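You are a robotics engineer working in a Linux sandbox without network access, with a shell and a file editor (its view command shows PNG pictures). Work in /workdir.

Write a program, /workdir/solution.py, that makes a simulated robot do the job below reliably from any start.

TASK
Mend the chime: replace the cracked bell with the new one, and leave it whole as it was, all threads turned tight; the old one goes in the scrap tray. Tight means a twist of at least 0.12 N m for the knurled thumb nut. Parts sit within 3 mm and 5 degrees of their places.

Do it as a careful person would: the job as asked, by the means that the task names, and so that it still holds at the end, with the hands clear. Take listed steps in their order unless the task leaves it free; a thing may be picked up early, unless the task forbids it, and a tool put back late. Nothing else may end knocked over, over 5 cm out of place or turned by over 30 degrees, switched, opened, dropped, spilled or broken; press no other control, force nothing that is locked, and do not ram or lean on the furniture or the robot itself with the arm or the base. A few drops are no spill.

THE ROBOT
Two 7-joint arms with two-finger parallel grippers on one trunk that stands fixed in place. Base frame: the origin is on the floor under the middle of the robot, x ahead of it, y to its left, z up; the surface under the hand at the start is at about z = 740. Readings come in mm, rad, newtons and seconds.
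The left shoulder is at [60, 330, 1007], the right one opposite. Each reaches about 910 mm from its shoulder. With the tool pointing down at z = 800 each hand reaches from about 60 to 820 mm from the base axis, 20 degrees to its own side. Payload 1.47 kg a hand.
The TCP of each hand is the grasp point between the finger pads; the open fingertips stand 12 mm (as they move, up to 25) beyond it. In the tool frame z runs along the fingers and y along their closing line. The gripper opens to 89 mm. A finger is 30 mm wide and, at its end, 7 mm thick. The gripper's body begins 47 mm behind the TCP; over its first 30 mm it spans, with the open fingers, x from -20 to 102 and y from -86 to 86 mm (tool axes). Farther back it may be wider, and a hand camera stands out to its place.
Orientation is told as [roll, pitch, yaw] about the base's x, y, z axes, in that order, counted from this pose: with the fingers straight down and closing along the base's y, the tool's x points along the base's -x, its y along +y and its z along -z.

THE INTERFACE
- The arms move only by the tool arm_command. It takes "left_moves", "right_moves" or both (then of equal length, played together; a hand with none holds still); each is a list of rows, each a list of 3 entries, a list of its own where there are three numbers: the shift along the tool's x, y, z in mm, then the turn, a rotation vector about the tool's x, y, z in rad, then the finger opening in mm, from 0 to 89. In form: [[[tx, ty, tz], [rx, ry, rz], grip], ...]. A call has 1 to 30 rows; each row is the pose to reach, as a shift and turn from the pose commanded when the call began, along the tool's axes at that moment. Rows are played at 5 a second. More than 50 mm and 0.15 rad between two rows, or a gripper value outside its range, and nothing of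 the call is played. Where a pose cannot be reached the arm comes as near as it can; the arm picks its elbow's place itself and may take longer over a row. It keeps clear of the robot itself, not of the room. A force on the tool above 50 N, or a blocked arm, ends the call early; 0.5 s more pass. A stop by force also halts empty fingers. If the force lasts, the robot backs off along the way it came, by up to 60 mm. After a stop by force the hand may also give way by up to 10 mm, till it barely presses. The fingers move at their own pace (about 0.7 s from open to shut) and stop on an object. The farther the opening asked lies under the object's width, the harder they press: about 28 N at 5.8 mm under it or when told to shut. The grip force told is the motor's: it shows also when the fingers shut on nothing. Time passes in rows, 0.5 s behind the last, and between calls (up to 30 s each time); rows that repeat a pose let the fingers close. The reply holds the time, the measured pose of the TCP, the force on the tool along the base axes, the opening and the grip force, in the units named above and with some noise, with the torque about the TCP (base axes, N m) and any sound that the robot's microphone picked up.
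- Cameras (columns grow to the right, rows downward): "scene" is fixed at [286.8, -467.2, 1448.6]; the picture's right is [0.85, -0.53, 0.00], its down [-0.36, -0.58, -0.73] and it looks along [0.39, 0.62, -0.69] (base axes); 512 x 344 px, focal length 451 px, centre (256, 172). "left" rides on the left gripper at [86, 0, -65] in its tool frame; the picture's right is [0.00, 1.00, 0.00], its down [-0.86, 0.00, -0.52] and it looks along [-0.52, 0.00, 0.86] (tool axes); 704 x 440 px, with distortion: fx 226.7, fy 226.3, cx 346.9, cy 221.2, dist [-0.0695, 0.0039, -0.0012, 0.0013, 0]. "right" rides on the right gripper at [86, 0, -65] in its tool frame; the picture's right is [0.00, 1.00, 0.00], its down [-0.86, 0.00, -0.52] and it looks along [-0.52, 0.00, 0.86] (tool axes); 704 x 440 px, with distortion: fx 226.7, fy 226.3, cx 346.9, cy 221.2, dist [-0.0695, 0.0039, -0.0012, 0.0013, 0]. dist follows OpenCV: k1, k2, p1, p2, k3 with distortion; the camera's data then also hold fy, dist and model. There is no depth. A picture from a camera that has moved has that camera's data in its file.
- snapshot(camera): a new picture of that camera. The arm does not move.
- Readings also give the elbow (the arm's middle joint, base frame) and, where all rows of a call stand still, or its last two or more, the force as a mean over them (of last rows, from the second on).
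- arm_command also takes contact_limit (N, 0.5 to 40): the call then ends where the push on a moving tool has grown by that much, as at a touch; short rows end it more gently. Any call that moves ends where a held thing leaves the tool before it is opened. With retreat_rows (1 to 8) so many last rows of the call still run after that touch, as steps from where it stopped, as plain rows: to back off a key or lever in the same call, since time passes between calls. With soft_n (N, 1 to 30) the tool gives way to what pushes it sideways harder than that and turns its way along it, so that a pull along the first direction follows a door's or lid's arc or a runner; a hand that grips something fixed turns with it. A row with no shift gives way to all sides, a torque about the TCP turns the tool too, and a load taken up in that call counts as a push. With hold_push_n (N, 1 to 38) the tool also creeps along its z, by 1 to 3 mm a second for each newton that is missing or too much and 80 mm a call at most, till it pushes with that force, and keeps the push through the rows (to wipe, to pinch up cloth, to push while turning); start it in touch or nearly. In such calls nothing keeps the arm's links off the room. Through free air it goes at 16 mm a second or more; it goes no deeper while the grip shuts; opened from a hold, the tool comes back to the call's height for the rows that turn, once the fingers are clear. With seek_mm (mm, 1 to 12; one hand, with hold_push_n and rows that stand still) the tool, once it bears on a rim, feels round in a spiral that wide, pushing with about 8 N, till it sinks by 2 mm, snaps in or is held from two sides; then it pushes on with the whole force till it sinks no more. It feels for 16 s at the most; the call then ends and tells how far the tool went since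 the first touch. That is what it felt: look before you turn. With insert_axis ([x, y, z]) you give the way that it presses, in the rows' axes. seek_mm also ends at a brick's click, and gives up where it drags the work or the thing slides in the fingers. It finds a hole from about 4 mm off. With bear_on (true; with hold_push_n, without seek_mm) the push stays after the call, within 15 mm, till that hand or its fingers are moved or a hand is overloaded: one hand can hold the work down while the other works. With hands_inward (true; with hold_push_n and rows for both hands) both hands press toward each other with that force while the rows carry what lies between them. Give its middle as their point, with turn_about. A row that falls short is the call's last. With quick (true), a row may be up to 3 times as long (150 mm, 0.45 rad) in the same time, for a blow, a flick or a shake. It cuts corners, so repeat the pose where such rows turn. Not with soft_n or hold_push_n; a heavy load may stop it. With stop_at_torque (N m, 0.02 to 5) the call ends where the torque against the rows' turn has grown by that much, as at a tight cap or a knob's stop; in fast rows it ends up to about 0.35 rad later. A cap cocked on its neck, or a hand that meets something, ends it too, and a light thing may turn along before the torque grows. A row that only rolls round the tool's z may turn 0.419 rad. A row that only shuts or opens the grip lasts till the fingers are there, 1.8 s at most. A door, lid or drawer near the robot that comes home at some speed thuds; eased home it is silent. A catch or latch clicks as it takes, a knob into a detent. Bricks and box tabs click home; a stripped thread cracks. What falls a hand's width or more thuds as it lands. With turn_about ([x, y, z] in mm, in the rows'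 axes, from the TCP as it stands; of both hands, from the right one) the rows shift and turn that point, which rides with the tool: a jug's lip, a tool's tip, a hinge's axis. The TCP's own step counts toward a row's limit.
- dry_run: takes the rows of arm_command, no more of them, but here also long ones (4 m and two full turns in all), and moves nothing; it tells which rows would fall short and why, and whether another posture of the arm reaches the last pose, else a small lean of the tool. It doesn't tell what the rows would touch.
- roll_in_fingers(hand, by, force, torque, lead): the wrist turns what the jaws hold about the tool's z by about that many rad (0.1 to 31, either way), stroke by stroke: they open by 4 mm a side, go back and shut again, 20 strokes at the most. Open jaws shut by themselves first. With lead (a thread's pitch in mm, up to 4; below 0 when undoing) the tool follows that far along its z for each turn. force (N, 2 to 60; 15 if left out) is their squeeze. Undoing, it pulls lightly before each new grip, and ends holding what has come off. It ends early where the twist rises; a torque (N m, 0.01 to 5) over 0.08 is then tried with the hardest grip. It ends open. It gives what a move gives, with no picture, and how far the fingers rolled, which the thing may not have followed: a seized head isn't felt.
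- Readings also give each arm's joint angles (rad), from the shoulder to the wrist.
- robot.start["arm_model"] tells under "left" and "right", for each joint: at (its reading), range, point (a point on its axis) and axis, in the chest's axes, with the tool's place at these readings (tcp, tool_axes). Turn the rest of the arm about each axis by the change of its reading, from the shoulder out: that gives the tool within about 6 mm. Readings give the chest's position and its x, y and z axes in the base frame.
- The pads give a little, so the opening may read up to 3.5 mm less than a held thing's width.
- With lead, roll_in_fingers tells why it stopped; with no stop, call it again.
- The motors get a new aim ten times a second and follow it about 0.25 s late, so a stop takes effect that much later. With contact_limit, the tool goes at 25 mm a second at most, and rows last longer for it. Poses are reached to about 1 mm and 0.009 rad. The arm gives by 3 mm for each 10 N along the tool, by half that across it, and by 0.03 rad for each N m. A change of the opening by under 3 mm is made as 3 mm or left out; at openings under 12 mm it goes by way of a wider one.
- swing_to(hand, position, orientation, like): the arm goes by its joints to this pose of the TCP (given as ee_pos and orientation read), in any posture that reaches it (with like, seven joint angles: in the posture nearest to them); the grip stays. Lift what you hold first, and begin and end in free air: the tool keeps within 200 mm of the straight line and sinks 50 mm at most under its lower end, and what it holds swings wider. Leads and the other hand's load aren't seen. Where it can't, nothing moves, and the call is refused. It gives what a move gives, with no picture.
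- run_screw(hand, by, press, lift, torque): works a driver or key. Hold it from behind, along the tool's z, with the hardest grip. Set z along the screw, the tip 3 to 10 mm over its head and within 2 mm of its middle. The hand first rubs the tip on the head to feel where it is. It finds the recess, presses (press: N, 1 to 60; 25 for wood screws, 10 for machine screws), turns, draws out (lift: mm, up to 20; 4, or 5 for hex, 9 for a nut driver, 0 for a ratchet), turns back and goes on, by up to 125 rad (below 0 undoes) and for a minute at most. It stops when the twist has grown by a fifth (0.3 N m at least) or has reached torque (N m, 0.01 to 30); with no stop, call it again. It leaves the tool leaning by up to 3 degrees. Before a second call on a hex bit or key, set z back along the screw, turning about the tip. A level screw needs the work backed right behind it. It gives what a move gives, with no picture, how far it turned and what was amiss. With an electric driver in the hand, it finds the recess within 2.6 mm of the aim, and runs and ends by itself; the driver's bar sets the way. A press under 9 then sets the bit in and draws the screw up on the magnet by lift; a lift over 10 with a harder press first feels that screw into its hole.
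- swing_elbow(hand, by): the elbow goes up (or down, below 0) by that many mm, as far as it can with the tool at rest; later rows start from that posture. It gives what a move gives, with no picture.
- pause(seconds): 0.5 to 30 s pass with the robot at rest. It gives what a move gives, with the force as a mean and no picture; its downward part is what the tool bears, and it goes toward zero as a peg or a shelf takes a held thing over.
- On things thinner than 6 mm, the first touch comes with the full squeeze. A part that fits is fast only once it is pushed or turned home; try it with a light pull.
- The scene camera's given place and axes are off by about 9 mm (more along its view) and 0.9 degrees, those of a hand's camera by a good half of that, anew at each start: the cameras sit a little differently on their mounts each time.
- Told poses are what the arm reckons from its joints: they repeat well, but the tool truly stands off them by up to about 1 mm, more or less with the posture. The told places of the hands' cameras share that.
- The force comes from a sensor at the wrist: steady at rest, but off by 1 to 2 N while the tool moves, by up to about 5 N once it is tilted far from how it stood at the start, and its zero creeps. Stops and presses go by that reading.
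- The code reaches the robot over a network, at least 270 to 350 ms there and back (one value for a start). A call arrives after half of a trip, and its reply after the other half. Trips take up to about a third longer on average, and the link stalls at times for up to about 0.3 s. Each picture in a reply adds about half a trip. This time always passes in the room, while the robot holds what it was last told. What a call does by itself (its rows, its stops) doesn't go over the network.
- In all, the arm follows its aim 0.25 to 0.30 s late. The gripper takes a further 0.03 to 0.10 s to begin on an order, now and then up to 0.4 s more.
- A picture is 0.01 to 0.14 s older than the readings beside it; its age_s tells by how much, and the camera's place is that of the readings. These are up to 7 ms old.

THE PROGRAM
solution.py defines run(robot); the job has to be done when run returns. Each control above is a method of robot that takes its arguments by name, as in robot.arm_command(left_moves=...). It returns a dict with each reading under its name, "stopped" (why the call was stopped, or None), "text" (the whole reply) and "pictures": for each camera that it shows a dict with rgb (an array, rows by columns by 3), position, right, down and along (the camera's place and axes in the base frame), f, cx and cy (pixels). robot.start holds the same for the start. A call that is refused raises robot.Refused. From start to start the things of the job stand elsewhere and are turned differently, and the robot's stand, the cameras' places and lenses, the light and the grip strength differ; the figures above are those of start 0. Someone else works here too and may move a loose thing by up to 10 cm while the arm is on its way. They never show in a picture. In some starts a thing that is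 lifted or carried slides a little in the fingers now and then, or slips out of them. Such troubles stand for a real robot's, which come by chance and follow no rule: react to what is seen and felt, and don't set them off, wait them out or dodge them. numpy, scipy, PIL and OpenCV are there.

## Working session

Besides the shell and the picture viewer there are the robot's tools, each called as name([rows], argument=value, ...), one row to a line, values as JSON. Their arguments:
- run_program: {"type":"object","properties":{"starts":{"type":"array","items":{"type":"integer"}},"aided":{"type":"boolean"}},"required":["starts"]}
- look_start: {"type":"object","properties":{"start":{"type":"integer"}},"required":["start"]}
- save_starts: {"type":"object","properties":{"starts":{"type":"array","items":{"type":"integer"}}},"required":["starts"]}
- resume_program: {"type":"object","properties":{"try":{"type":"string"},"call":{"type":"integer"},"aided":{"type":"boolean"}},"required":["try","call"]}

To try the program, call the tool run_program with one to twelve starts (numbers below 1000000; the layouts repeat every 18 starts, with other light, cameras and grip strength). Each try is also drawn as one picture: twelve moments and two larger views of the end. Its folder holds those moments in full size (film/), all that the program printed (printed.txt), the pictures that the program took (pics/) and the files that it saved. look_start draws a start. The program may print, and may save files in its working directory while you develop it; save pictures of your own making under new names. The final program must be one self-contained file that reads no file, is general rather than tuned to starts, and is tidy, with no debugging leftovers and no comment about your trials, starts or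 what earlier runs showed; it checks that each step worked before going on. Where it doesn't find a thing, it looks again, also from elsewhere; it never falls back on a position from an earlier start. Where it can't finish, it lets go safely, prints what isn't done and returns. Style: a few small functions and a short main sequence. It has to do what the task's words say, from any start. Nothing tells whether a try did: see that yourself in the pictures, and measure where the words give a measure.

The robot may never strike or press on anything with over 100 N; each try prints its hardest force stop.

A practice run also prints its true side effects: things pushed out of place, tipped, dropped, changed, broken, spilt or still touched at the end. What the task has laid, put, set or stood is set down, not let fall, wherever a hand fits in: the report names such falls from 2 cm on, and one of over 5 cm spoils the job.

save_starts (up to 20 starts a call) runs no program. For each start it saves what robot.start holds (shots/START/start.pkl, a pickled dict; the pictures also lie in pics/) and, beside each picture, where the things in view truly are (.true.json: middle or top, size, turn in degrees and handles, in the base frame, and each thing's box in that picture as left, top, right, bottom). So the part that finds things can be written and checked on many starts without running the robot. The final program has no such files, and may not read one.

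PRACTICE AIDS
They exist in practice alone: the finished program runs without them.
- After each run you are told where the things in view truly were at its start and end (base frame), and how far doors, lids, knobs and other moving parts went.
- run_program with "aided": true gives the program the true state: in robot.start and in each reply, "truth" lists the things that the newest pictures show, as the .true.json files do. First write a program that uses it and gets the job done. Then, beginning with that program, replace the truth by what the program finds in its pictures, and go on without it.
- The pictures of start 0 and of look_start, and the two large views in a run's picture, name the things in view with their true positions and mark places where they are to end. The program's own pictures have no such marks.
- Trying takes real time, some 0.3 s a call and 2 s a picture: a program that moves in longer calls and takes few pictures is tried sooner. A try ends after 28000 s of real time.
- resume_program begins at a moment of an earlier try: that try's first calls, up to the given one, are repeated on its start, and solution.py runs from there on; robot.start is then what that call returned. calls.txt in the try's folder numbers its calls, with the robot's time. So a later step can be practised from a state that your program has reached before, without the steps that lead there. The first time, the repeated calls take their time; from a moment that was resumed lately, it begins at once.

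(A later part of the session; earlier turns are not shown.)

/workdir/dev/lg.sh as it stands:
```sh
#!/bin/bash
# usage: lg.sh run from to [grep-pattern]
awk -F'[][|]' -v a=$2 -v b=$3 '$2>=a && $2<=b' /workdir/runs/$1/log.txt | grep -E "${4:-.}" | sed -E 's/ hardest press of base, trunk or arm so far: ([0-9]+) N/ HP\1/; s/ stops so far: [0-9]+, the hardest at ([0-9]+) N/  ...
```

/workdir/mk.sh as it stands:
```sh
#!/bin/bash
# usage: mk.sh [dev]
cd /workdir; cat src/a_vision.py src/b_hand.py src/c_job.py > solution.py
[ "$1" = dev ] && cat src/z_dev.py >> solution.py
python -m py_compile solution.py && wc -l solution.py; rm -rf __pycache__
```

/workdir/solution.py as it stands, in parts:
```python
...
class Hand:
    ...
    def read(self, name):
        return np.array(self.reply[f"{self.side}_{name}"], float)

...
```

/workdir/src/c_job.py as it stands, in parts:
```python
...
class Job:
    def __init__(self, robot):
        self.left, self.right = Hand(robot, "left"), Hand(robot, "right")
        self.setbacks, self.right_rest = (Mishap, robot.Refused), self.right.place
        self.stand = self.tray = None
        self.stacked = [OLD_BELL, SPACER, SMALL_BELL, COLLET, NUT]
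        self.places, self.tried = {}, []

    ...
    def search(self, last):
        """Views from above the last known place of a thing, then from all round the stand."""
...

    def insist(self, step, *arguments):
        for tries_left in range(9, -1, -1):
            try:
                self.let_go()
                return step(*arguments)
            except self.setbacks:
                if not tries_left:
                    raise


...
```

run_program(starts=[77,78,79,80,81,82,83,84,85,86,87,88], aided=true)

```text
start 77: the program ran to its end; ended at 972 s after 381 calls; force stops 0; side effects: none; picture: runs/039_start77/film.png
truly, at the start (base frame, mm): largest bell middle [620.0, 40.0, 773.0], turned -90.0 degrees; second largest bell middle [620.0, 40.0, 797.0], turned -90.0 degrees; middle bell middle [620.0, 40.0, 821.0], turned -90.0 degrees; new bell middle [594.0, -195.0, 751.0], turned 29.0 degrees; smallest bell middle [620.0, 40.0, 869.0], turned -90.0 degrees; knurled thumb nut middle [620.0, 40.0, 893.0], turned -90.0 degrees; cracked bell middle [620.0, 40.0, 845.0], turned -90.0 degrees; scrap top [680.0, 260.0, 744.0], turned -90.0 degrees; bell stand middle [620.0, 40.0, 820.0], turned -90.0 degrees; scrap tray middle [680.0, 260.0, 752.0], turned -90.0 degrees
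truly, at the end (base frame, mm): largest bell middle [620.0, 40.0, 773.0], turned -90.0 degrees; second largest bell middle [620.0, 40.0, 797.0], turned -90.0 degrees; middle bell middle [620.0, 40.0, 821.0], turned -90.0 degrees; new bell middle [620.0, 40.0, 845.0], turned 61.0 degrees; smallest bell middle [620.0, 40.0, 869.0], turned -90.0 degrees; red fibre collet middle [620.0, 40.0, 882.0], turned -89.0 degrees; knurled thumb nut middle [620.0, 40.0, 893.0], turned 32.0 degrees; cracked bell middle [683.0, 262.0, 755.0], turned -69.0 degrees; scrap top [680.0, 260.0, 744.0], turned -90.0 degrees; scrap tray middle [680.0, 260.0, 752.0], turned -90.0 degrees; bell stand middle [620.0, 40.0, 820.0], turned -90.0 degrees

start 78: the program ran to its end; ended at 937 s after 375 calls; force stops 0; side effects: none; picture: runs/039_start78/film.png
truly, at the start (base frame, mm): largest bell middle [620.0, 40.0, 773.0], turned -90.0 degrees; second largest bell middle [620.0, 40.0, 797.0], turned -90.0 degrees; middle bell middle [620.0, 40.0, 821.0], turned -90.0 degrees; new bell middle [656.0, -148.0, 751.0], turned -47.0 degrees; smallest bell middle [620.0, 40.0, 869.0], turned -90.0 degrees; red fibre collet middle [620.0, 40.0, 883.0], turned -90.0 degrees; knurled thumb nut middle [620.0, 40.0, 893.0], turned -90.0 degrees; cracked bell middle [620.0, 40.0, 845.0], turned -90.0 degrees; scrap top [680.0, 260.0, 744.0], turned -90.0 degrees; fly arbor middle [493.0, -348.0, 777.0], turned -90.0 degrees; bell stand middle [620.0, 40.0, 820.0], turned -90.0 degrees; scrap tray middle [680.0, 260.0, 752.0], turned -90.0 degrees
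truly, at the end (base frame, mm): largest bell middle [620.0, 40.0, 773.0], turned -90.0 degrees; second largest bell middle [620.0, 40.0, 797.0], turned -90.0 degrees; middle bell middle [620.0, 40.0, 821.0], turned -90.0 degrees; new bell middle [620.0, 40.0, 845.0], turned -19.0 degrees; smallest bell middle [620.0, 40.0, 869.0], turned -90.0 degrees; red fibre collet middle [620.0, 40.0, 882.0], turned -90.0 degrees; knurled thumb nut middle [620.0, 40.0, 893.0], turned 34.0 degrees; cracked bell middle [684.0, 262.0, 755.0], turned -69.0 degrees; scrap top [680.0, 260.0, 744.0], turned -90.0 degrees; scrap tray middle [680.0, 260.0, 752.0], turned -90.0 degrees; bell stand middle [620.0, 40.0, 820.0], turned -90.0 degrees; fly arbor middle [493.0, -348.0, 777.0], turned -90.0 degrees; pin wheel middle [555.0, -383.0, 777.0], turned -90.0 degrees

start 79: the program ran to its end; ended at 1070 s after 426 calls; force stops 0; side effects: none; picture: runs/039_start79/film.png
truly, at the start (base frame, mm): largest bell middle [620.0, 40.0, 773.0], turned -90.0 degrees; second largest bell middle [620.0, 40.0, 797.0], turned -90.0 degrees; middle bell middle [620.0, 40.0, 821.0], turned -90.0 degrees; new bell middle [664.0, -154.0, 751.0], turned 123.0 degrees; smallest bell middle [620.0, 40.0, 869.0], turned -90.0 degrees; red fibre collet middle [620.0, 40.0, 883.0], turned -90.0 degrees; knurled thumb nut middle [620.0, 40.0, 893.0], turned -90.0 degrees; cracked bell middle [620.0, 40.0, 845.0], turned -90.0 degrees; scrap top [680.0, 260.0, 744.0], turned -90.0 degrees; fly arbor middle [493.0, -348.0, 777.0], turned -90.0 degrees; bell stand middle [620.0, 40.0, 820.0], turned -90.0 degrees; scrap tray middle [680.0, 260.0, 752.0], turned -90.0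 degrees
truly, at the end (base frame, mm): largest bell middle [620.0, 40.0, 773.0], turned -90.0 degrees; second largest bell middle [620.0, 40.0, 797.0], turned -90.0 degrees; middle bell middle [620.0, 40.0, 821.0], turned -90.0 degrees; new bell middle [620.0, 40.0, 845.0], turned 152.0 degrees; smallest bell middle [620.0, 40.0, 869.0], turned -89.0 degrees; red fibre collet middle [620.0, 40.0, 882.0], turned -89.0 degrees; knurled thumb nut middle [620.0, 40.0, 893.0], turned 18.0 degrees; cracked bell middle [682.0, 261.0, 755.0], turned -69.0 degrees; scrap top [680.0, 260.0, 744.0], turned -90.0 degrees; scrap tray middle [680.0, 260.0, 752.0], turned -90.0 degrees; bell stand middle [620.0, 40.0, 820.0], turned -90.0 degrees; fly arbor middle [493.0, -348.0, 777.0], turned -90.0 degrees
[87|333] mishap: stopped in row 12 (left hand): the held thing left the tool; the commanded pose is now the measured one
[106|365] mishap: the smallest bell is not to be seen
[262|647] mishap: the spacer is no longer there

start 80: the program ran to its end; ended at 982 s after 386 calls; force stops 0; side effects: none; picture: runs/039_start80/film.png
truly, at the start (base frame, mm): largest bell middle [670.0, -10.0, 773.0], turned -90.0 degrees; second largest bell middle [670.0, -10.0, 797.0], turned -90.0 degrees; middle bell middle [670.0, -10.0, 821.0], turned -90.0 degrees; new bell middle [638.0, -199.0, 751.0], turned 130.0 degrees; smallest bell middle [670.0, -10.0, 869.0], turned -90.0 degrees; knurled thumb nut middle [670.0, -10.0, 893.0], turned -90.0 degrees; cracked bell middle [670.0, -10.0, 845.0], turned -90.0 degrees; scrap top [730.0, 210.0, 744.0], turned -90.0 degrees; scrap tray middle [730.0, 210.0, 752.0], turned -90.0 degrees
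truly, at the end (base frame, mm): largest bell middle [670.0, -10.0, 773.0], turned -90.0 degrees; second largest bell middle [670.0, -10.0, 797.0], turned -90.0 degrees; middle bell middle [670.0, -10.0, 821.0], turned -90.0 degrees; new bell middle [670.0, -10.0, 845.0], turned 154.0 degrees; smallest bell middle [670.0, -10.0, 869.0], turned -89.0 degrees; red fibre collet middle [670.0, -10.0, 882.0], turned -89.0 degrees; knurled thumb nut middle [670.0, -10.0, 893.0], turned 32.0 degrees; cracked bell middle [732.0, 210.0, 755.0], turned -70.0 degrees; scrap top [730.0, 210.0, 744.0], turned -90.0 degrees; scrap tray middle [730.0, 210.0, 752.0], turned -90.0 degrees; bell stand middle [670.0, -10.0, 820.0], turned -90.0 degrees

start 81: the program ran to its end; ended at 927 s after 333 calls; force stops 0; side effects: none; picture: runs/039_start81/film.png
truly, at the start (base frame, mm): largest bell middle [720.0, 90.0, 773.0], turned -90.0 degrees; second largest bell middle [720.0, 90.0, 797.0], turned -90.0 degrees; middle bell middle [720.0, 90.0, 821.0], turned -90.0 degrees; new bell middle [571.0, -147.0, 751.0], turned 105.0 degrees; smallest bell middle [720.0, 90.0, 869.0], turned -90.0 degrees; red fibre collet middle [720.0, 90.0, 883.0], turned -90.0 degrees; knurled thumb nut middle [720.0, 90.0, 893.0], turned -90.0 degrees; cracked bell middle [720.0, 90.0, 845.0], turned -90.0 degrees; scrap top [780.0, 310.0, 744.0], turned -90.0 degrees; fly arbor middle [593.0, -298.0, 777.0], turned -90.0 degrees; warning wheel middle [593.0, -368.0, 777.0], turned -90.0 degrees; pin wheel middle [655.0, -333.0, 777.0], turned -90.0 degrees; strike train block middle [625.0, -355.0, 748.0], turned -90.0 degrees; great wheel middle [655.0, -403.0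, 777.0], turned -90.0 degrees
truly, at the end (base frame, mm): largest bell middle [720.0, 90.0, 773.0], turned -90.0 degrees; second largest bell middle [720.0, 90.0, 797.0], turned -90.0 degrees; middle bell middle [720.0, 90.0, 821.0], turned -90.0 degrees; new bell middle [720.0, 90.0, 845.0], turned 130.0 degrees; smallest bell middle [720.0, 90.0, 869.0], turned -95.0 degrees; red fibre collet middle [720.0, 89.0, 882.0], turned -91.0 degrees; knurled thumb nut middle [720.0, 90.0, 893.0], turned 14.0 degrees; cracked bell middle [783.0, 311.0, 755.0], turned -78.0 degrees; scrap top [780.0, 310.0, 744.0], turned -90.0 degrees; scrap tray middle [780.0, 310.0, 752.0], turned -90.0 degrees; fly arbor middle [593.0, -298.0, 777.0], turned -90.0 degrees; warning wheel middle [593.0, -368.0, 777.0], turned -90.0 degrees; bell stand middle [720.0, 90.0, 820.0], turned -90.0 degrees; pin wheel middle [655.0, -333.0, 777.0], turned -90.0 degrees; strike train block middle [625.0, -355.0, 748.0], turned -90.0 degrees; great wheel middle [655.0, -403.0, 777.0], turned -90.0 degrees

start 82: the program ran to its end; ended at 990 s after 384 calls; force stops 0; side effects: none; picture: runs/039_start82/film.png
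truly, at the start (base frame, mm): largest bell middle [670.0, -10.0, 773.0], turned -90.0 degrees; second largest bell middle [670.0, -10.0, 797.0], turned -90.0 degrees; middle bell middle [670.0, -10.0, 821.0], turned -90.0 degrees; new bell middle [606.0, -181.0, 751.0], turned -55.0 degrees; smallest bell middle [670.0, -10.0, 869.0], turned -90.0 degrees; red fibre collet middle [670.0, -10.0, 883.0], turned -90.0 degrees; knurled thumb nut middle [670.0, -10.0, 893.0], turned -90.0 degrees; cracked bell middle [670.0, -10.0, 845.0], turned -90.0 degrees; scrap top [730.0, 210.0, 744.0], turned -90.0 degrees; fly arbor middle [543.0, -398.0, 777.0], turned -90.0 degrees
truly, at the end (base frame, mm): largest bell middle [670.0, -10.0, 773.0], turned -90.0 degrees; second largest bell middle [670.0, -10.0, 797.0], turned -90.0 degrees; middle bell middle [670.0, -10.0, 821.0], turned -90.0 degrees; new bell middle [670.0, -11.0, 845.0], turned -35.0 degrees; smallest bell middle [670.0, -10.0, 869.0], turned -90.0 degrees; red fibre collet middle [670.0, -11.0, 882.0], turned -90.0 degrees; knurled thumb nut middle [670.0, -10.0, 893.0], turned 34.0 degrees; cracked bell middle [733.0, 210.0, 755.0], turned -71.0 degrees; scrap top [730.0, 210.0, 744.0], turned -90.0 degrees; scrap tray middle [730.0, 210.0, 752.0], turned -90.0 degrees; bell stand middle [670.0, -10.0, 820.0], turned -90.0 degrees; fly arbor middle [543.0, -398.0, 777.0], turned -90.0 degrees

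start 83: the program ran to its end; ended at 871 s after 338 calls; force stops 0; side effects: none; picture: runs/039_start83/film.png
truly, at the start (base frame, mm): largest bell middle [670.0, 90.0, 773.0], turned -90.0 degrees; second largest bell middle [670.0, 90.0, 797.0], turned -90.0 degrees; middle bell middle [670.0, 90.0, 821.0], turned -90.0 degrees; new bell middle [657.0, -20.0, 751.0], turned 135.0 degrees; smallest bell middle [670.0, 90.0, 869.0], turned -90.0 degrees; red fibre collet middle [670.0, 90.0, 883.0], turned -90.0 degrees; knurled thumb nut middle [670.0, 90.0, 893.0], turned -90.0 degrees; cracked bell middle [670.0, 90.0, 845.0], turned -90.0 degrees; scrap top [730.0, 310.0, 744.0], turned -90.0 degrees; fly arbor middle [543.0, -298.0, 777.0], turned -90.0 degrees; warning wheel middle [543.0, -368.0, 777.0], turned -90.0 degrees
truly, at the end (base frame, mm): largest bell middle [670.0, 90.0, 773.0], turned -90.0 degrees; second largest bell middle [670.0, 90.0, 797.0], turned -90.0 degrees; middle bell middle [670.0, 90.0, 821.0], turned -90.0 degrees; new bell middle [670.0, 90.0, 845.0], turned 97.0 degrees; smallest bell middle [670.0, 90.0, 869.0], turned -90.0 degrees; red fibre collet middle [670.0, 90.0, 882.0], turned -91.0 degrees; knurled thumb nut middle [670.0, 90.0, 893.0], turned 9.0 degrees; cracked bell middle [733.0, 312.0, 755.0], turned -70.0 degrees; scrap top [730.0, 310.0, 744.0], turned -90.0 degrees; scrap tray middle [730.0, 310.0, 752.0], turned -90.0 degrees; bell stand middle [670.0, 90.0, 820.0], turned -90.0 degrees; fly arbor middle [543.0, -298.0, 777.0], turned -90.0 degrees; warning wheel middle [543.0, -368.0, 777.0], turned -90.0 degrees

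start 84: the program ran to its end; ended at 1031 s after 402 calls; force stops 0; side effects: none; picture: runs/039_start84/film.png
truly, at the start (base frame, mm): largest bell middle [620.0, 40.0, 773.0], turned -90.0 degrees; second largest bell middle [620.0, 40.0, 797.0], turned -90.0 degrees; middle bell middle [620.0, 40.0, 821.0], turned -90.0 degrees; new bell middle [497.0, -48.0, 751.0], turned -47.0 degrees; smallest bell middle [620.0, 40.0, 869.0], turned -90.0 degrees; red fibre collet middle [620.0, 40.0, 883.0], turned -90.0 degrees; knurled thumb nut middle [620.0, 40.0, 893.0], turned -90.0 degrees; cracked bell middle [620.0, 40.0, 845.0], turned -90.0 degrees; scrap top [680.0, 260.0, 744.0], turned -90.0 degrees; fly arbor middle [493.0, -348.0, 777.0], turned -90.0 degrees; bell stand middle [620.0, 40.0, 820.0], turned -90.0 degrees; warning wheel middle [493.0, -418.0, 777.0], turned -90.0 degrees; pin wheel middle [555.0, -383.0, 777.0], turned -90.0 degrees
truly, at the end (base frame, mm): largest bell middle [620.0, 40.0, 773.0], turned -90.0 degrees; second largest bell middle [620.0, 40.0, 797.0], turned -90.0 degrees; middle bell middle [620.0, 40.0, 821.0], turned -90.0 degrees; new bell middle [620.0, 40.0, 845.0], turned -34.0 degrees; smallest bell middle [620.0, 40.0, 869.0], turned -90.0 degrees; red fibre collet middle [620.0, 40.0, 882.0], turned -67.0 degrees; knurled thumb nut middle [620.0, 40.0, 893.0], turned -57.0 degrees; cracked bell middle [682.0, 262.0, 755.0], turned -65.0 degrees; scrap top [680.0, 260.0, 744.0], turned -90.0 degrees; scrap tray middle [680.0, 260.0, 752.0], turned -90.0 degrees; fly arbor middle [493.0, -348.0, 777.0], turned -90.0 degrees; bell stand middle [620.0, 40.0, 820.0], turned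 -90.0 degrees; warning wheel middle [493.0, -418.0, 777.0], turned -90.0 degrees; pin wheel middle [555.0, -383.0, 777.0], turned -90.0 degrees
[41|254] mishap: stopped in row 20 (left hand): the held thing left the tool; the commanded pose is now the measured one

start 85: the program ran to its end; ended at 1003 s after 380 calls; force stops 0; side effects: none; picture: runs/039_start85/film.png
truly, at the start (base frame, mm): largest bell middle [620.0, 40.0, 773.0], turned -90.0 degrees; second largest bell middle [620.0, 40.0, 797.0], turned -90.0 degrees; middle bell middle [620.0, 40.0, 821.0], turned -90.0 degrees; new bell middle [650.0, -83.0, 751.0], turned 65.0 degrees; smallest bell middle [620.0, 40.0, 869.0], turned -90.0 degrees; knurled thumb nut middle [620.0, 40.0, 893.0], turned -90.0 degrees; cracked bell middle [620.0, 40.0, 845.0], turned -90.0 degrees; scrap top [680.0, 260.0, 744.0], turned -90.0 degrees; fly arbor middle [493.0, -348.0, 777.0], turned -90.0 degrees; pin wheel middle [555.0, -383.0, 777.0], turned -90.0 degrees; warning wheel middle [493.0, -418.0, 777.0], turned -90.0 degrees; strike train block middle [525.0, -405.0, 748.0], turned -90.0 degrees; bell stand middle [620.0, 40.0, 820.0], turned -90.0 degrees; great wheel middle [555.0, -453.0, 777.0], turned -90.0 degrees; scrap tray middle [680.0, 260.0, 752.0], turned -90.0 degrees
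truly, at the end (base frame, mm): largest bell middle [620.0, 40.0, 773.0], turned -90.0 degrees; second largest bell middle [620.0, 40.0, 797.0], turned -90.0 degrees; middle bell middle [620.0, 40.0, 821.0], turned -90.0 degrees; new bell middle [620.0, 40.0, 845.0], turned -77.0 degrees; smallest bell middle [620.0, 40.0, 869.0], turned -86.0 degrees; red fibre collet middle [620.0, 40.0, 882.0], turned -86.0 degrees; knurled thumb nut middle [620.0, 40.0, 893.0], turned 31.0 degrees; cracked bell middle [684.0, 261.0, 755.0], turned -69.0 degrees; scrap top [680.0, 260.0, 744.0], turned -90.0 degrees; fly arbor middle [493.0, -348.0, 777.0], turned -90.0 degrees; scrap tray middle [680.0, 260.0, 752.0], turned -90.0 degrees; pin wheel middle [555.0, -383.0, 777.0], turned -90.0 degrees; warning wheel middle [493.0, -418.0, 777.0], turned -90.0 degrees; bell stand middle [620.0, 40.0, 820.0], turned -90.0 degrees; strike train block middle [525.0, -405.0, 748.0], turned -90.0 degrees; great wheel middle [555.0, -453.0, 777.0], turned -90.0 degrees
[175|502] mishap: stopped in row 16 (right hand): the held thing left the tool; the commanded pose is now the measured one

start 86: the program ran to its end; ended at 928 s after 343 calls; force stops 0; side effects: none; picture: runs/039_start86/film.png
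truly, at the start (base frame, mm): largest bell middle [620.0, 40.0, 773.0], turned -90.0 degrees; second largest bell middle [620.0, 40.0, 797.0], turned -90.0 degrees; middle bell middle [620.0, 40.0, 821.0], turned -90.0 degrees; new bell middle [553.0, -87.0, 751.0], turned -14.0 degrees; smallest bell middle [620.0, 40.0, 869.0], turned -90.0 degrees; knurled thumb nut middle [620.0, 40.0, 893.0], turned -90.0 degrees; cracked bell middle [620.0, 40.0, 845.0], turned -90.0 degrees; scrap top [680.0, 260.0, 744.0], turned -90.0 degrees; fly arbor middle [493.0, -348.0, 777.0], turned -90.0 degrees
truly, at the end (base frame, mm): largest bell middle [620.0, 40.0, 773.0], turned -90.0 degrees; second largest bell middle [620.0, 40.0, 797.0], turned -90.0 degrees; middle bell middle [620.0, 40.0, 821.0], turned -90.0 degrees; new bell middle [620.0, 39.0, 845.0], turned -2.0 degrees; smallest bell middle [620.0, 40.0, 869.0], turned -90.0 degrees; red fibre collet middle [620.0, 39.0, 882.0], turned -90.0 degrees; knurled thumb nut middle [620.0, 40.0, 893.0], turned 28.0 degrees; cracked bell middle [683.0, 262.0, 755.0], turned -69.0 degrees; scrap top [680.0, 260.0, 744.0], turned -90.0 degrees; scrap tray middle [680.0, 260.0, 752.0], turned -90.0 degrees; bell stand middle [620.0, 40.0, 820.0], turned -90.0 degrees; fly arbor middle [493.0, -348.0, 777.0], turned -90.0 degrees

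start 87: the program ran to its end; ended at 895 s after 338 calls; force stops 0; side effects: none; picture: runs/039_start87/film.png
truly, at the start (base frame, mm): largest bell middle [620.0, 40.0, 773.0], turned -90.0 degrees; second largest bell middle [620.0, 40.0, 797.0], turned -90.0 degrees; middle bell middle [620.0, 40.0, 821.0], turned -90.0 degrees; new bell middle [462.0, -96.0, 751.0], turned -26.0 degrees; smallest bell middle [620.0, 40.0, 869.0], turned -90.0 degrees; red fibre collet middle [620.0, 40.0, 883.0], turned -90.0 degrees; knurled thumb nut middle [620.0, 40.0, 893.0], turned -90.0 degrees; cracked bell middle [620.0, 40.0, 845.0], turned -90.0 degrees; scrap top [680.0, 260.0, 744.0], turned -90.0 degrees; fly arbor middle [493.0, -348.0, 777.0], turned -90.0 degrees; bell stand middle [620.0, 40.0, 820.0], turned -90.0 degrees; pin wheel middle [555.0, -383.0, 777.0], turned -90.0 degrees; warning wheel middle [493.0, -418.0, 777.0], turned -90.0 degrees
truly, at the end (base frame, mm): largest bell middle [620.0, 40.0, 773.0], turned -90.0 degrees; second largest bell middle [620.0, 40.0, 797.0], turned -90.0 degrees; middle bell middle [620.0, 40.0, 821.0], turned -90.0 degrees; new bell middle [620.0, 40.0, 845.0], turned -7.0 degrees; smallest bell middle [620.0, 40.0, 869.0], turned -90.0 degrees; red fibre collet middle [620.0, 40.0, 882.0], turned -90.0 degrees; knurled thumb nut middle [620.0, 40.0, 893.0], turned 28.0 degrees; cracked bell middle [683.0, 262.0, 755.0], turned -69.0 degrees; scrap top [680.0, 260.0, 744.0], turned -90.0 degrees; scrap tray middle [680.0, 260.0, 752.0], turned -90.0 degrees; bell stand middle [620.0, 40.0, 820.0], turned -90.0 degrees; fly arbor middle [493.0, -348.0, 777.0], turned -90.0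 degrees; pin wheel middle [555.0, -383.0, 777.0], turned -90.0 degrees; warning wheel middle [493.0, -418.0, 777.0], turned -90.0 degrees

start 88: the program ran to its end; ended at 991 s after 390 calls; force stops 0; side effects: none; picture: runs/039_start88/film.png
truly, at the start (base frame, mm): largest bell middle [720.0, 90.0, 773.0], turned -90.0 degrees; second largest bell middle [720.0, 90.0, 797.0], turned -90.0 degrees; middle bell middle [720.0, 90.0, 821.0], turned -90.0 degrees; new bell middle [621.0, -126.0, 751.0], turned 3.0 degrees; smallest bell middle [720.0, 90.0, 869.0], turned -90.0 degrees; knurled thumb nut middle [720.0, 90.0, 893.0], turned -90.0 degrees; cracked bell middle [720.0, 90.0, 845.0], turned -90.0 degrees; scrap top [780.0, 310.0, 744.0], turned -90.0 degrees
truly, at the end (base frame, mm): largest bell middle [720.0, 90.0, 773.0], turned -90.0 degrees; second largest bell middle [720.0, 90.0, 797.0], turned -90.0 degrees; middle bell middle [720.0, 90.0, 821.0], turned -90.0 degrees; new bell middle [720.0, 90.0, 845.0], turned 25.0 degrees; smallest bell middle [720.0, 90.0, 869.0], turned -91.0 degrees; red fibre collet middle [720.0, 90.0, 882.0], turned -90.0 degrees; knurled thumb nut middle [720.0, 90.0, 893.0], turned 24.0 degrees; cracked bell middle [783.0, 312.0, 755.0], turned -71.0 degrees; scrap top [780.0, 310.0, 744.0], turned -90.0 degrees; scrap tray middle [780.0, 310.0, 752.0], turned -90.0 degrees; bell stand middle [720.0, 90.0, 820.0], turned -90.0 degrees
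```

View /workdir/runs/039_start84/film.png

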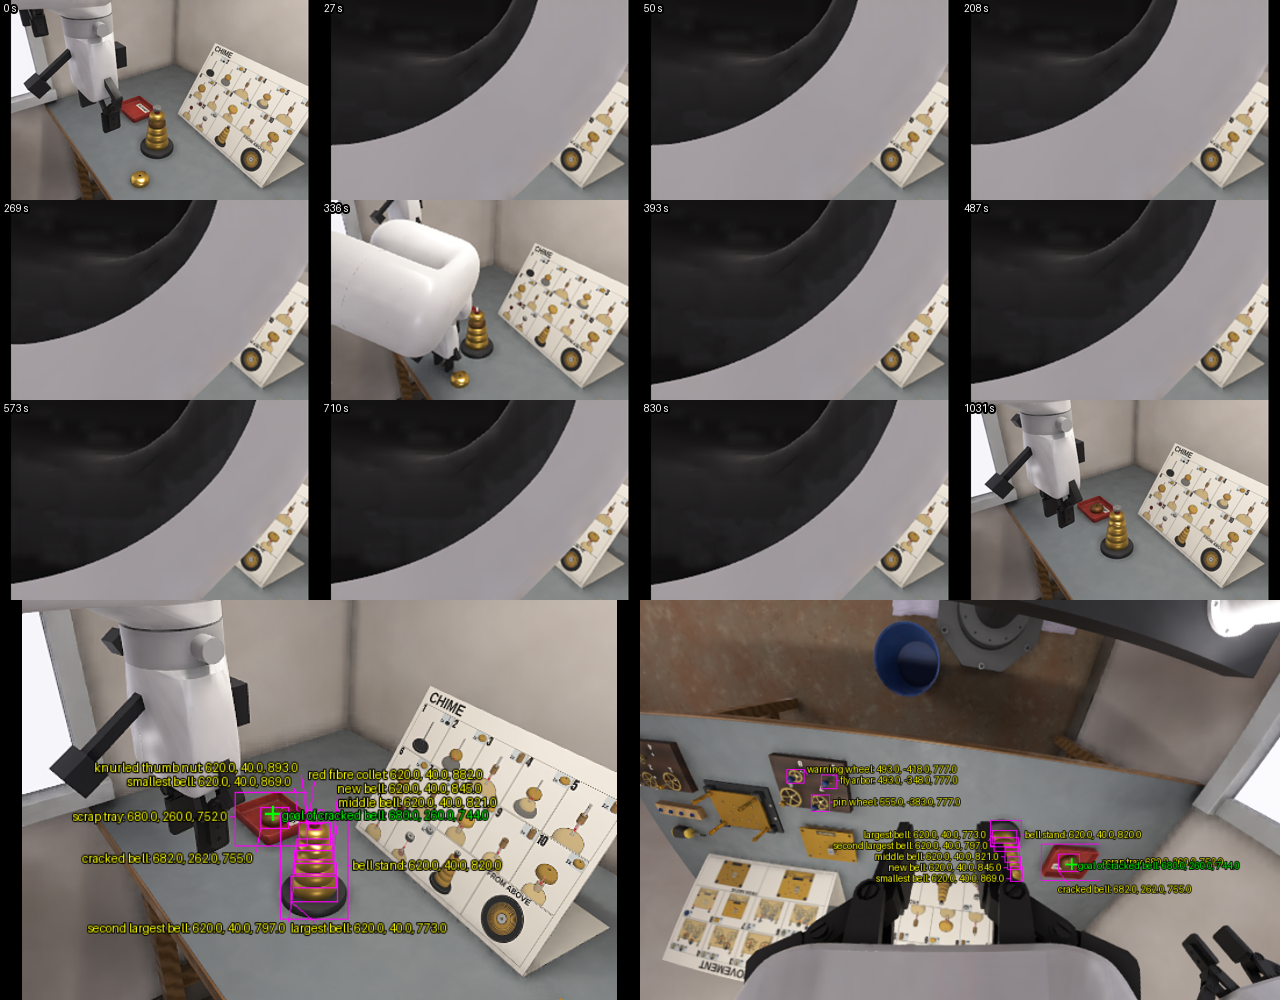

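```bash
cd /workdir && cat > dev/margins.py <<'E'
import re,sys,glob,collections,numpy as np
S=collections.defaultdict(list)
for f in sorted(sum([glob.glob(f'runs/{r}_start*/log.txt') for r in sys.argv[1:]],[])):
    tag=f.split('/')[1]
    for l in open(f):
        m=re.search(r'\] sight (\S+) (thumb nut|collet|smallest bell|spacer|new bell|cracked bell) .* ([\d.]+)$',l)
        if m and 'candidates' not in m[1]: S['sight '+m[1].split('>')[-1]+' '+m[2]].append((float(m[3]),tag))
        m=re.search(r'\] fit (\S+) .* m ([\d.]+) c ([\d.]+)',l)
        if m:
            k=m[1].split('>')[-1]
            if k in('calibrate','over_stand','check_seated','survey'): S['fit '+k].append((float(m[2]),tag))
            if k=='try_pose': S['last '+k].append((float(m[3]),tag))
        m=re.search(r'HOLD (.*) point .* m([\d.]+)$',l)
        if m: S['hold '+m[1]].append((float(m[2]),tag))
for k in sorted(S):
    v=sorted(S[k]); print(f'{k:36s} n={len(v):3d} med {np.median([a for a,_ in v]):.2f} low', ' '.join(f'{a:.2f}@{t[-2:]}' for a,t in v[:4]))
E
python dev/margins.py 038 039; grep -c feel_for_hole runs/03[89]*/log.txt | tr '\n' ' ' | sed 's#runs/03._start##g; s#/log.txt##g'
```

```text
fit calibrate                        n= 31 med 0.86 low 0.79@72 0.81@74 0.81@85 0.82@70
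fit check_seated                     n=100 med 0.89 low 0.66@80 0.67@83 0.69@72 0.76@73
fit over_stand                       n=303 med 0.88 low 0.74@72 0.76@83 0.79@70 0.79@76
fit survey                           n= 20 med 0.84 low 0.79@72 0.81@74 0.82@70 0.82@84
hold collet                          n= 82 med 0.86 low 0.44@85 0.47@55 0.48@87 0.51@79
hold cracked bell                    n= 20 med 0.82 low 0.52@72 0.61@77 0.70@85 0.72@78
hold new bell                        n= 60 med 0.93 low 0.60@80 0.80@87 0.82@83 0.82@88
hold smallest bell                   n= 82 med 0.89 low 0.48@80 0.59@74 0.64@70 0.66@73
hold spacer                          n= 80 med 0.97 low 0.38@72 0.60@55 0.60@74 0.67@85
hold thumb nut                       n= 81 med 0.93 low 0.74@74 0.80@72 0.82@67 0.83@80
last try_pose                        n=116 med 0.65 low 0.34@72 0.37@72 0.38@70 0.40@74
sight descend collet                 n= 42 med 1.13 low 0.92@74 0.94@72 0.95@72 0.96@80
sight descend new bell               n= 64 med 0.88 low 0.72@80 0.75@74 0.75@78 0.75@82
sight descend smallest bell          n= 42 med 0.96 low 0.77@74 0.81@80 0.83@73 0.85@85
sight descend spacer                 n= 42 med 0.99 low 0.11@79 0.88@74 0.91@72 0.92@73
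sight descend thumb nut              n= 44 med 1.00 low 0.54@84 0.64@72 0.67@80 0.72@76
sight set_down collet                n= 21 med 1.12 low 1.00@72 1.01@74 1.02@72 1.03@80
sight set_down cracked bell          n= 20 med 0.92 low 0.77@74 0.83@70 0.83@72 0.85@85
sight set_down new bell              n= 10 med 0.84 low 0.72@78 0.78@82 0.79@67 0.82@70
sight set_down smallest bell         n= 20 med 0.95 low 0.82@74 0.85@73 0.85@80 0.86@72
sight set_down spacer                n= 20 med 0.97 low 0.82@74 0.88@73 0.89@72 0.90@55
sight set_down thumb nut             n= 21 med 0.81 low 0.68@80 0.72@74 0.72@83 0.75@70
55:1 67:0 70:0 72:1 73:0 74:0 75:2 76:0 77:0 78:0 79:0 80:0 81:0 82:0 83:0 84:1 85:1 86:0 87:0 88:0 
```

```bash
cd /workdir && W=170 dev/lg.sh 038_start72 255 268 "HOLD|MISHAP"; echo; W=260 dev/lg.sh 039_start79 250 266 "pic|sight|MISHAP" | sed -E 's/cracked.*//' ; echo; for f in runs/03[89]*/log.txt; do awk -v f=$f '/ pic /{w=$4} /HOLD/ && w !~ /note_hold/ {m=$NF; sub("m","",m); if (m<0.68) print substr(f,15,2), $0}' $f; done | cut -c1-170
```

```text
[263|625] HOLD collet point [-0.07 0. -25.84] [0.07 0.23 -26.38] t2.6 m0.88 [-0.37 0.14 -25.84] t0.0 m0.84
[267|632] HOLD collet point [-0.22 0. -25.84] [1.19 0.21 -27.63] t5.1 m0.93 [0.35 0.05 -25.84] t0.0 m0.72
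[267|632] MISHAP put_on>thread_on>check_hold the collet has slid in the fingers

[252|630] pic 54 fetch>locate>search>look boxwood s[502, 206, 750]t0 smallest [506, 113, 749]t0 red fibre[550, 230, 744]t0 knurled t[550, 169, 746]t0 
[252|630] sight fetch>locate>candidates spacer [501.82 205.23 739.86] [0. 0. 1.] 1.07
[252|630] sight fetch>locate>candidates spacer [506.07 113.13 739.86] [0. 0. 1.] 0.71
[252|630] sight fetch>locate>candidates spacer [489.95 119.48 739.86] [0.35 0.94 0. ] 0.59
[252|630] sight fetch>locate>candidates spacer [727.21 -324.26 739.86] [1. 0.02 0. ] 0.64
[253|632] mv l fetch>pick_up>descend>hover [501.3 204.8 937. ] [0. -0. 0.18] F [0.4 -0.2 0. ] w 32.5 gf 0.1 el 316
[255|634] pic 55 fetch>pick_up>descend>grasp_yaw>look boxwood s[502, 206, 750]t0 smallest [506, 113, 749]t0 red fibre[550, 230, 744]t0 knurled t[550, 169, 746]t0 
[256|636] mv l fetch>pick_up>descend>hover [501.3 204.9 938.1] [0. -0. 0.18] F [0.3 -0.2 -0.1] w 32.5 gf 0.1 el 316
[257|640] mv l fetch>pick_up>descend>lower_to [501.6 205. 854.5] [0. -0. 0.18] F [0.4 -0.4 0. ] w 32.5 gf 0.1 el 310
[259|642] pic 56 fetch>pick_up>descend>look boxwood s[502, 206, 750]t0 smallest [506, 113, 749]t0 red fibre[550, 230, 744]t0 knurled t[550, 169, 746]t0 
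[259|642] sight fetch>pick_up>descend spacer [501.84 204.98 739.86] [0. 0. 1.] 1.04
[260|646] mv l fetch>pick_up>descend>lower_to [501.9 205. 799.4] [0. -0. 0.18] F [0.2 -0.2 0.1] w 32.5 gf 0.1 el 305
[262|647] pic 57 fetch>pick_up>descend>look boxwood s[496, 263, 750]t0 smallest [506, 113, 749]t0 red fibre[550, 230, 744]t0 knurled t[550, 169, 746]t0 
[262|647] sight fetch>pick_up>descend spacer [495.12 208.19 739.86] [-0.04 1. 0. ] 0.11
[262|647] MISHAP fetch>pick_up>descend the spacer is no longer there
[266|653] pic 58 fetch>locate>search>look boxwood s[496, 263, 750]t0 smallest [506, 113, 749]t0 red fibre[550, 230, 744]t0 knurled t[550, 169, 746]t0 
[266|653] sight fetch>locate>candidates spacer [495.89 261.92 739.86] [0. 0. 1.] 1.07
[266|653] sight fetch>locate>candidates spacer [506.53 113.01 739.86] [0. 0. 1.] 0.73
[266|653] sight fetch>locate>candidates spacer [501.25 119.3 739.86] [-0.71 0.7 0. ] 0.59

72 [304|692] HOLD collet point [ -0.57   0.   -25.94] [  0.55   0.12 -27.61] t4.4 m0.81 [ -0.33   0.05 -25.94] t0.0 m0.67
72 [308|696] HOLD collet point [ -0.57   0.   -25.94] [  0.4    0.05 -27.41] t3.5 m0.84 [ -0.74   0.5  -25.94] t0.0 m0.59
80 [216|547] HOLD new bell point [ -0.34   0.   -22.84] [ -0.11  -0.21 -22.63] t2.5 m0.95 [ -0.36  -0.25 -22.84] t0.0 m0.60
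```

```bash
cd /workdir && python - <<'E'
p='src/c_job.py'; s=open(p).read()
s=s.replace('''        self.setbacks, self.right_rest = (Mishap, robot.Refused), self.right.place
''','''        self.right_rest = self.right.place
        self.setbacks = Mishap, robot.Refused
''')
s=s.replace('''    def insist(self, step, *arguments):
''','''    def insist(self, step, *arguments):
        """Do a step; after a setback, empty the hands and begin it anew."""
''')
open(p,'w').write(s)
E
./mk.sh && awk 'length>120' solution.py; python -m pyflakes solution.py 2>&1 | head; grep -nE "open\(|pickle|truth|print\(" solution.py; python - <<'E'
import ast,re
src=open('/workdir/solution.py').read(); t=ast.parse(src)
names=[n.name for n in ast.walk(t) if isinstance(n,(ast.FunctionDef,ast.ClassDef))]+[x.id for n in t.body if isinstance(n,ast.Assign) for x in n.targets if isinstance(x,ast.Name)]
print('used once:',[n for n in names if len(re.findall(r'\b'+n+r'\b',src))<2])
print('longest:',sorted([(n.end_lineno-n.lineno+1,n.name) for n in ast.walk(t) if isinstance(n,ast.FunctionDef)])[-5:])
E
cp solution.py dev/final_v1.py; tail -32 solution.py
```

```text
860 solution.py
python3.13: No module named pyflakes
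857:        print(f"Gave up: {reason}. Not done:", ", ".join(f"{verb} the {part.name}" for verb, _, part in todo))
used once: ['run']
longest: [(17, 'turn_over'), (18, 'lift_off'), (19, 'thread_on'), (30, 'move'), (35, 'fit')]
            elif hand.load:
                self.places[hand.load] = np.r_[hand.place[:2], self.stand[2]]
                hand.release()
            if hand is self.right and span(hand.place - RIGHT_HOME) > 20:
                self.withdraw(hand)

    def insist(self, step, *arguments):
        """Do a step; after a setback, empty the hands and begin it anew."""
        for tries_left in range(9, -1, -1):
            try:
                self.let_go()
                return step(*arguments)
            except self.setbacks:
                if not tries_left:
                    raise


def run(robot):
    job = Job(robot)
    todo = ([("take off", job.take_off, part) for part in (NUT, COLLET, SMALL_BELL, SPACER)]
            + [("scrap", job.scrap, OLD_BELL)]
            + [("put on", job.put_on, part) for part in (NEW_BELL, SPACER, SMALL_BELL, COLLET, NUT)])
    try:
        job.insist(job.survey)
        while todo:
            job.insist(*todo[0][1:])
            del todo[0]
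    except job.setbacks as reason:
        print(f"Gave up: {reason}. Not done:", ", ".join(f"{verb} the {part.name}" for verb, _, part in todo))
    if job.stand is not None:
        with suppress(*job.setbacks):
            job.insist(job.stand_clear)
```

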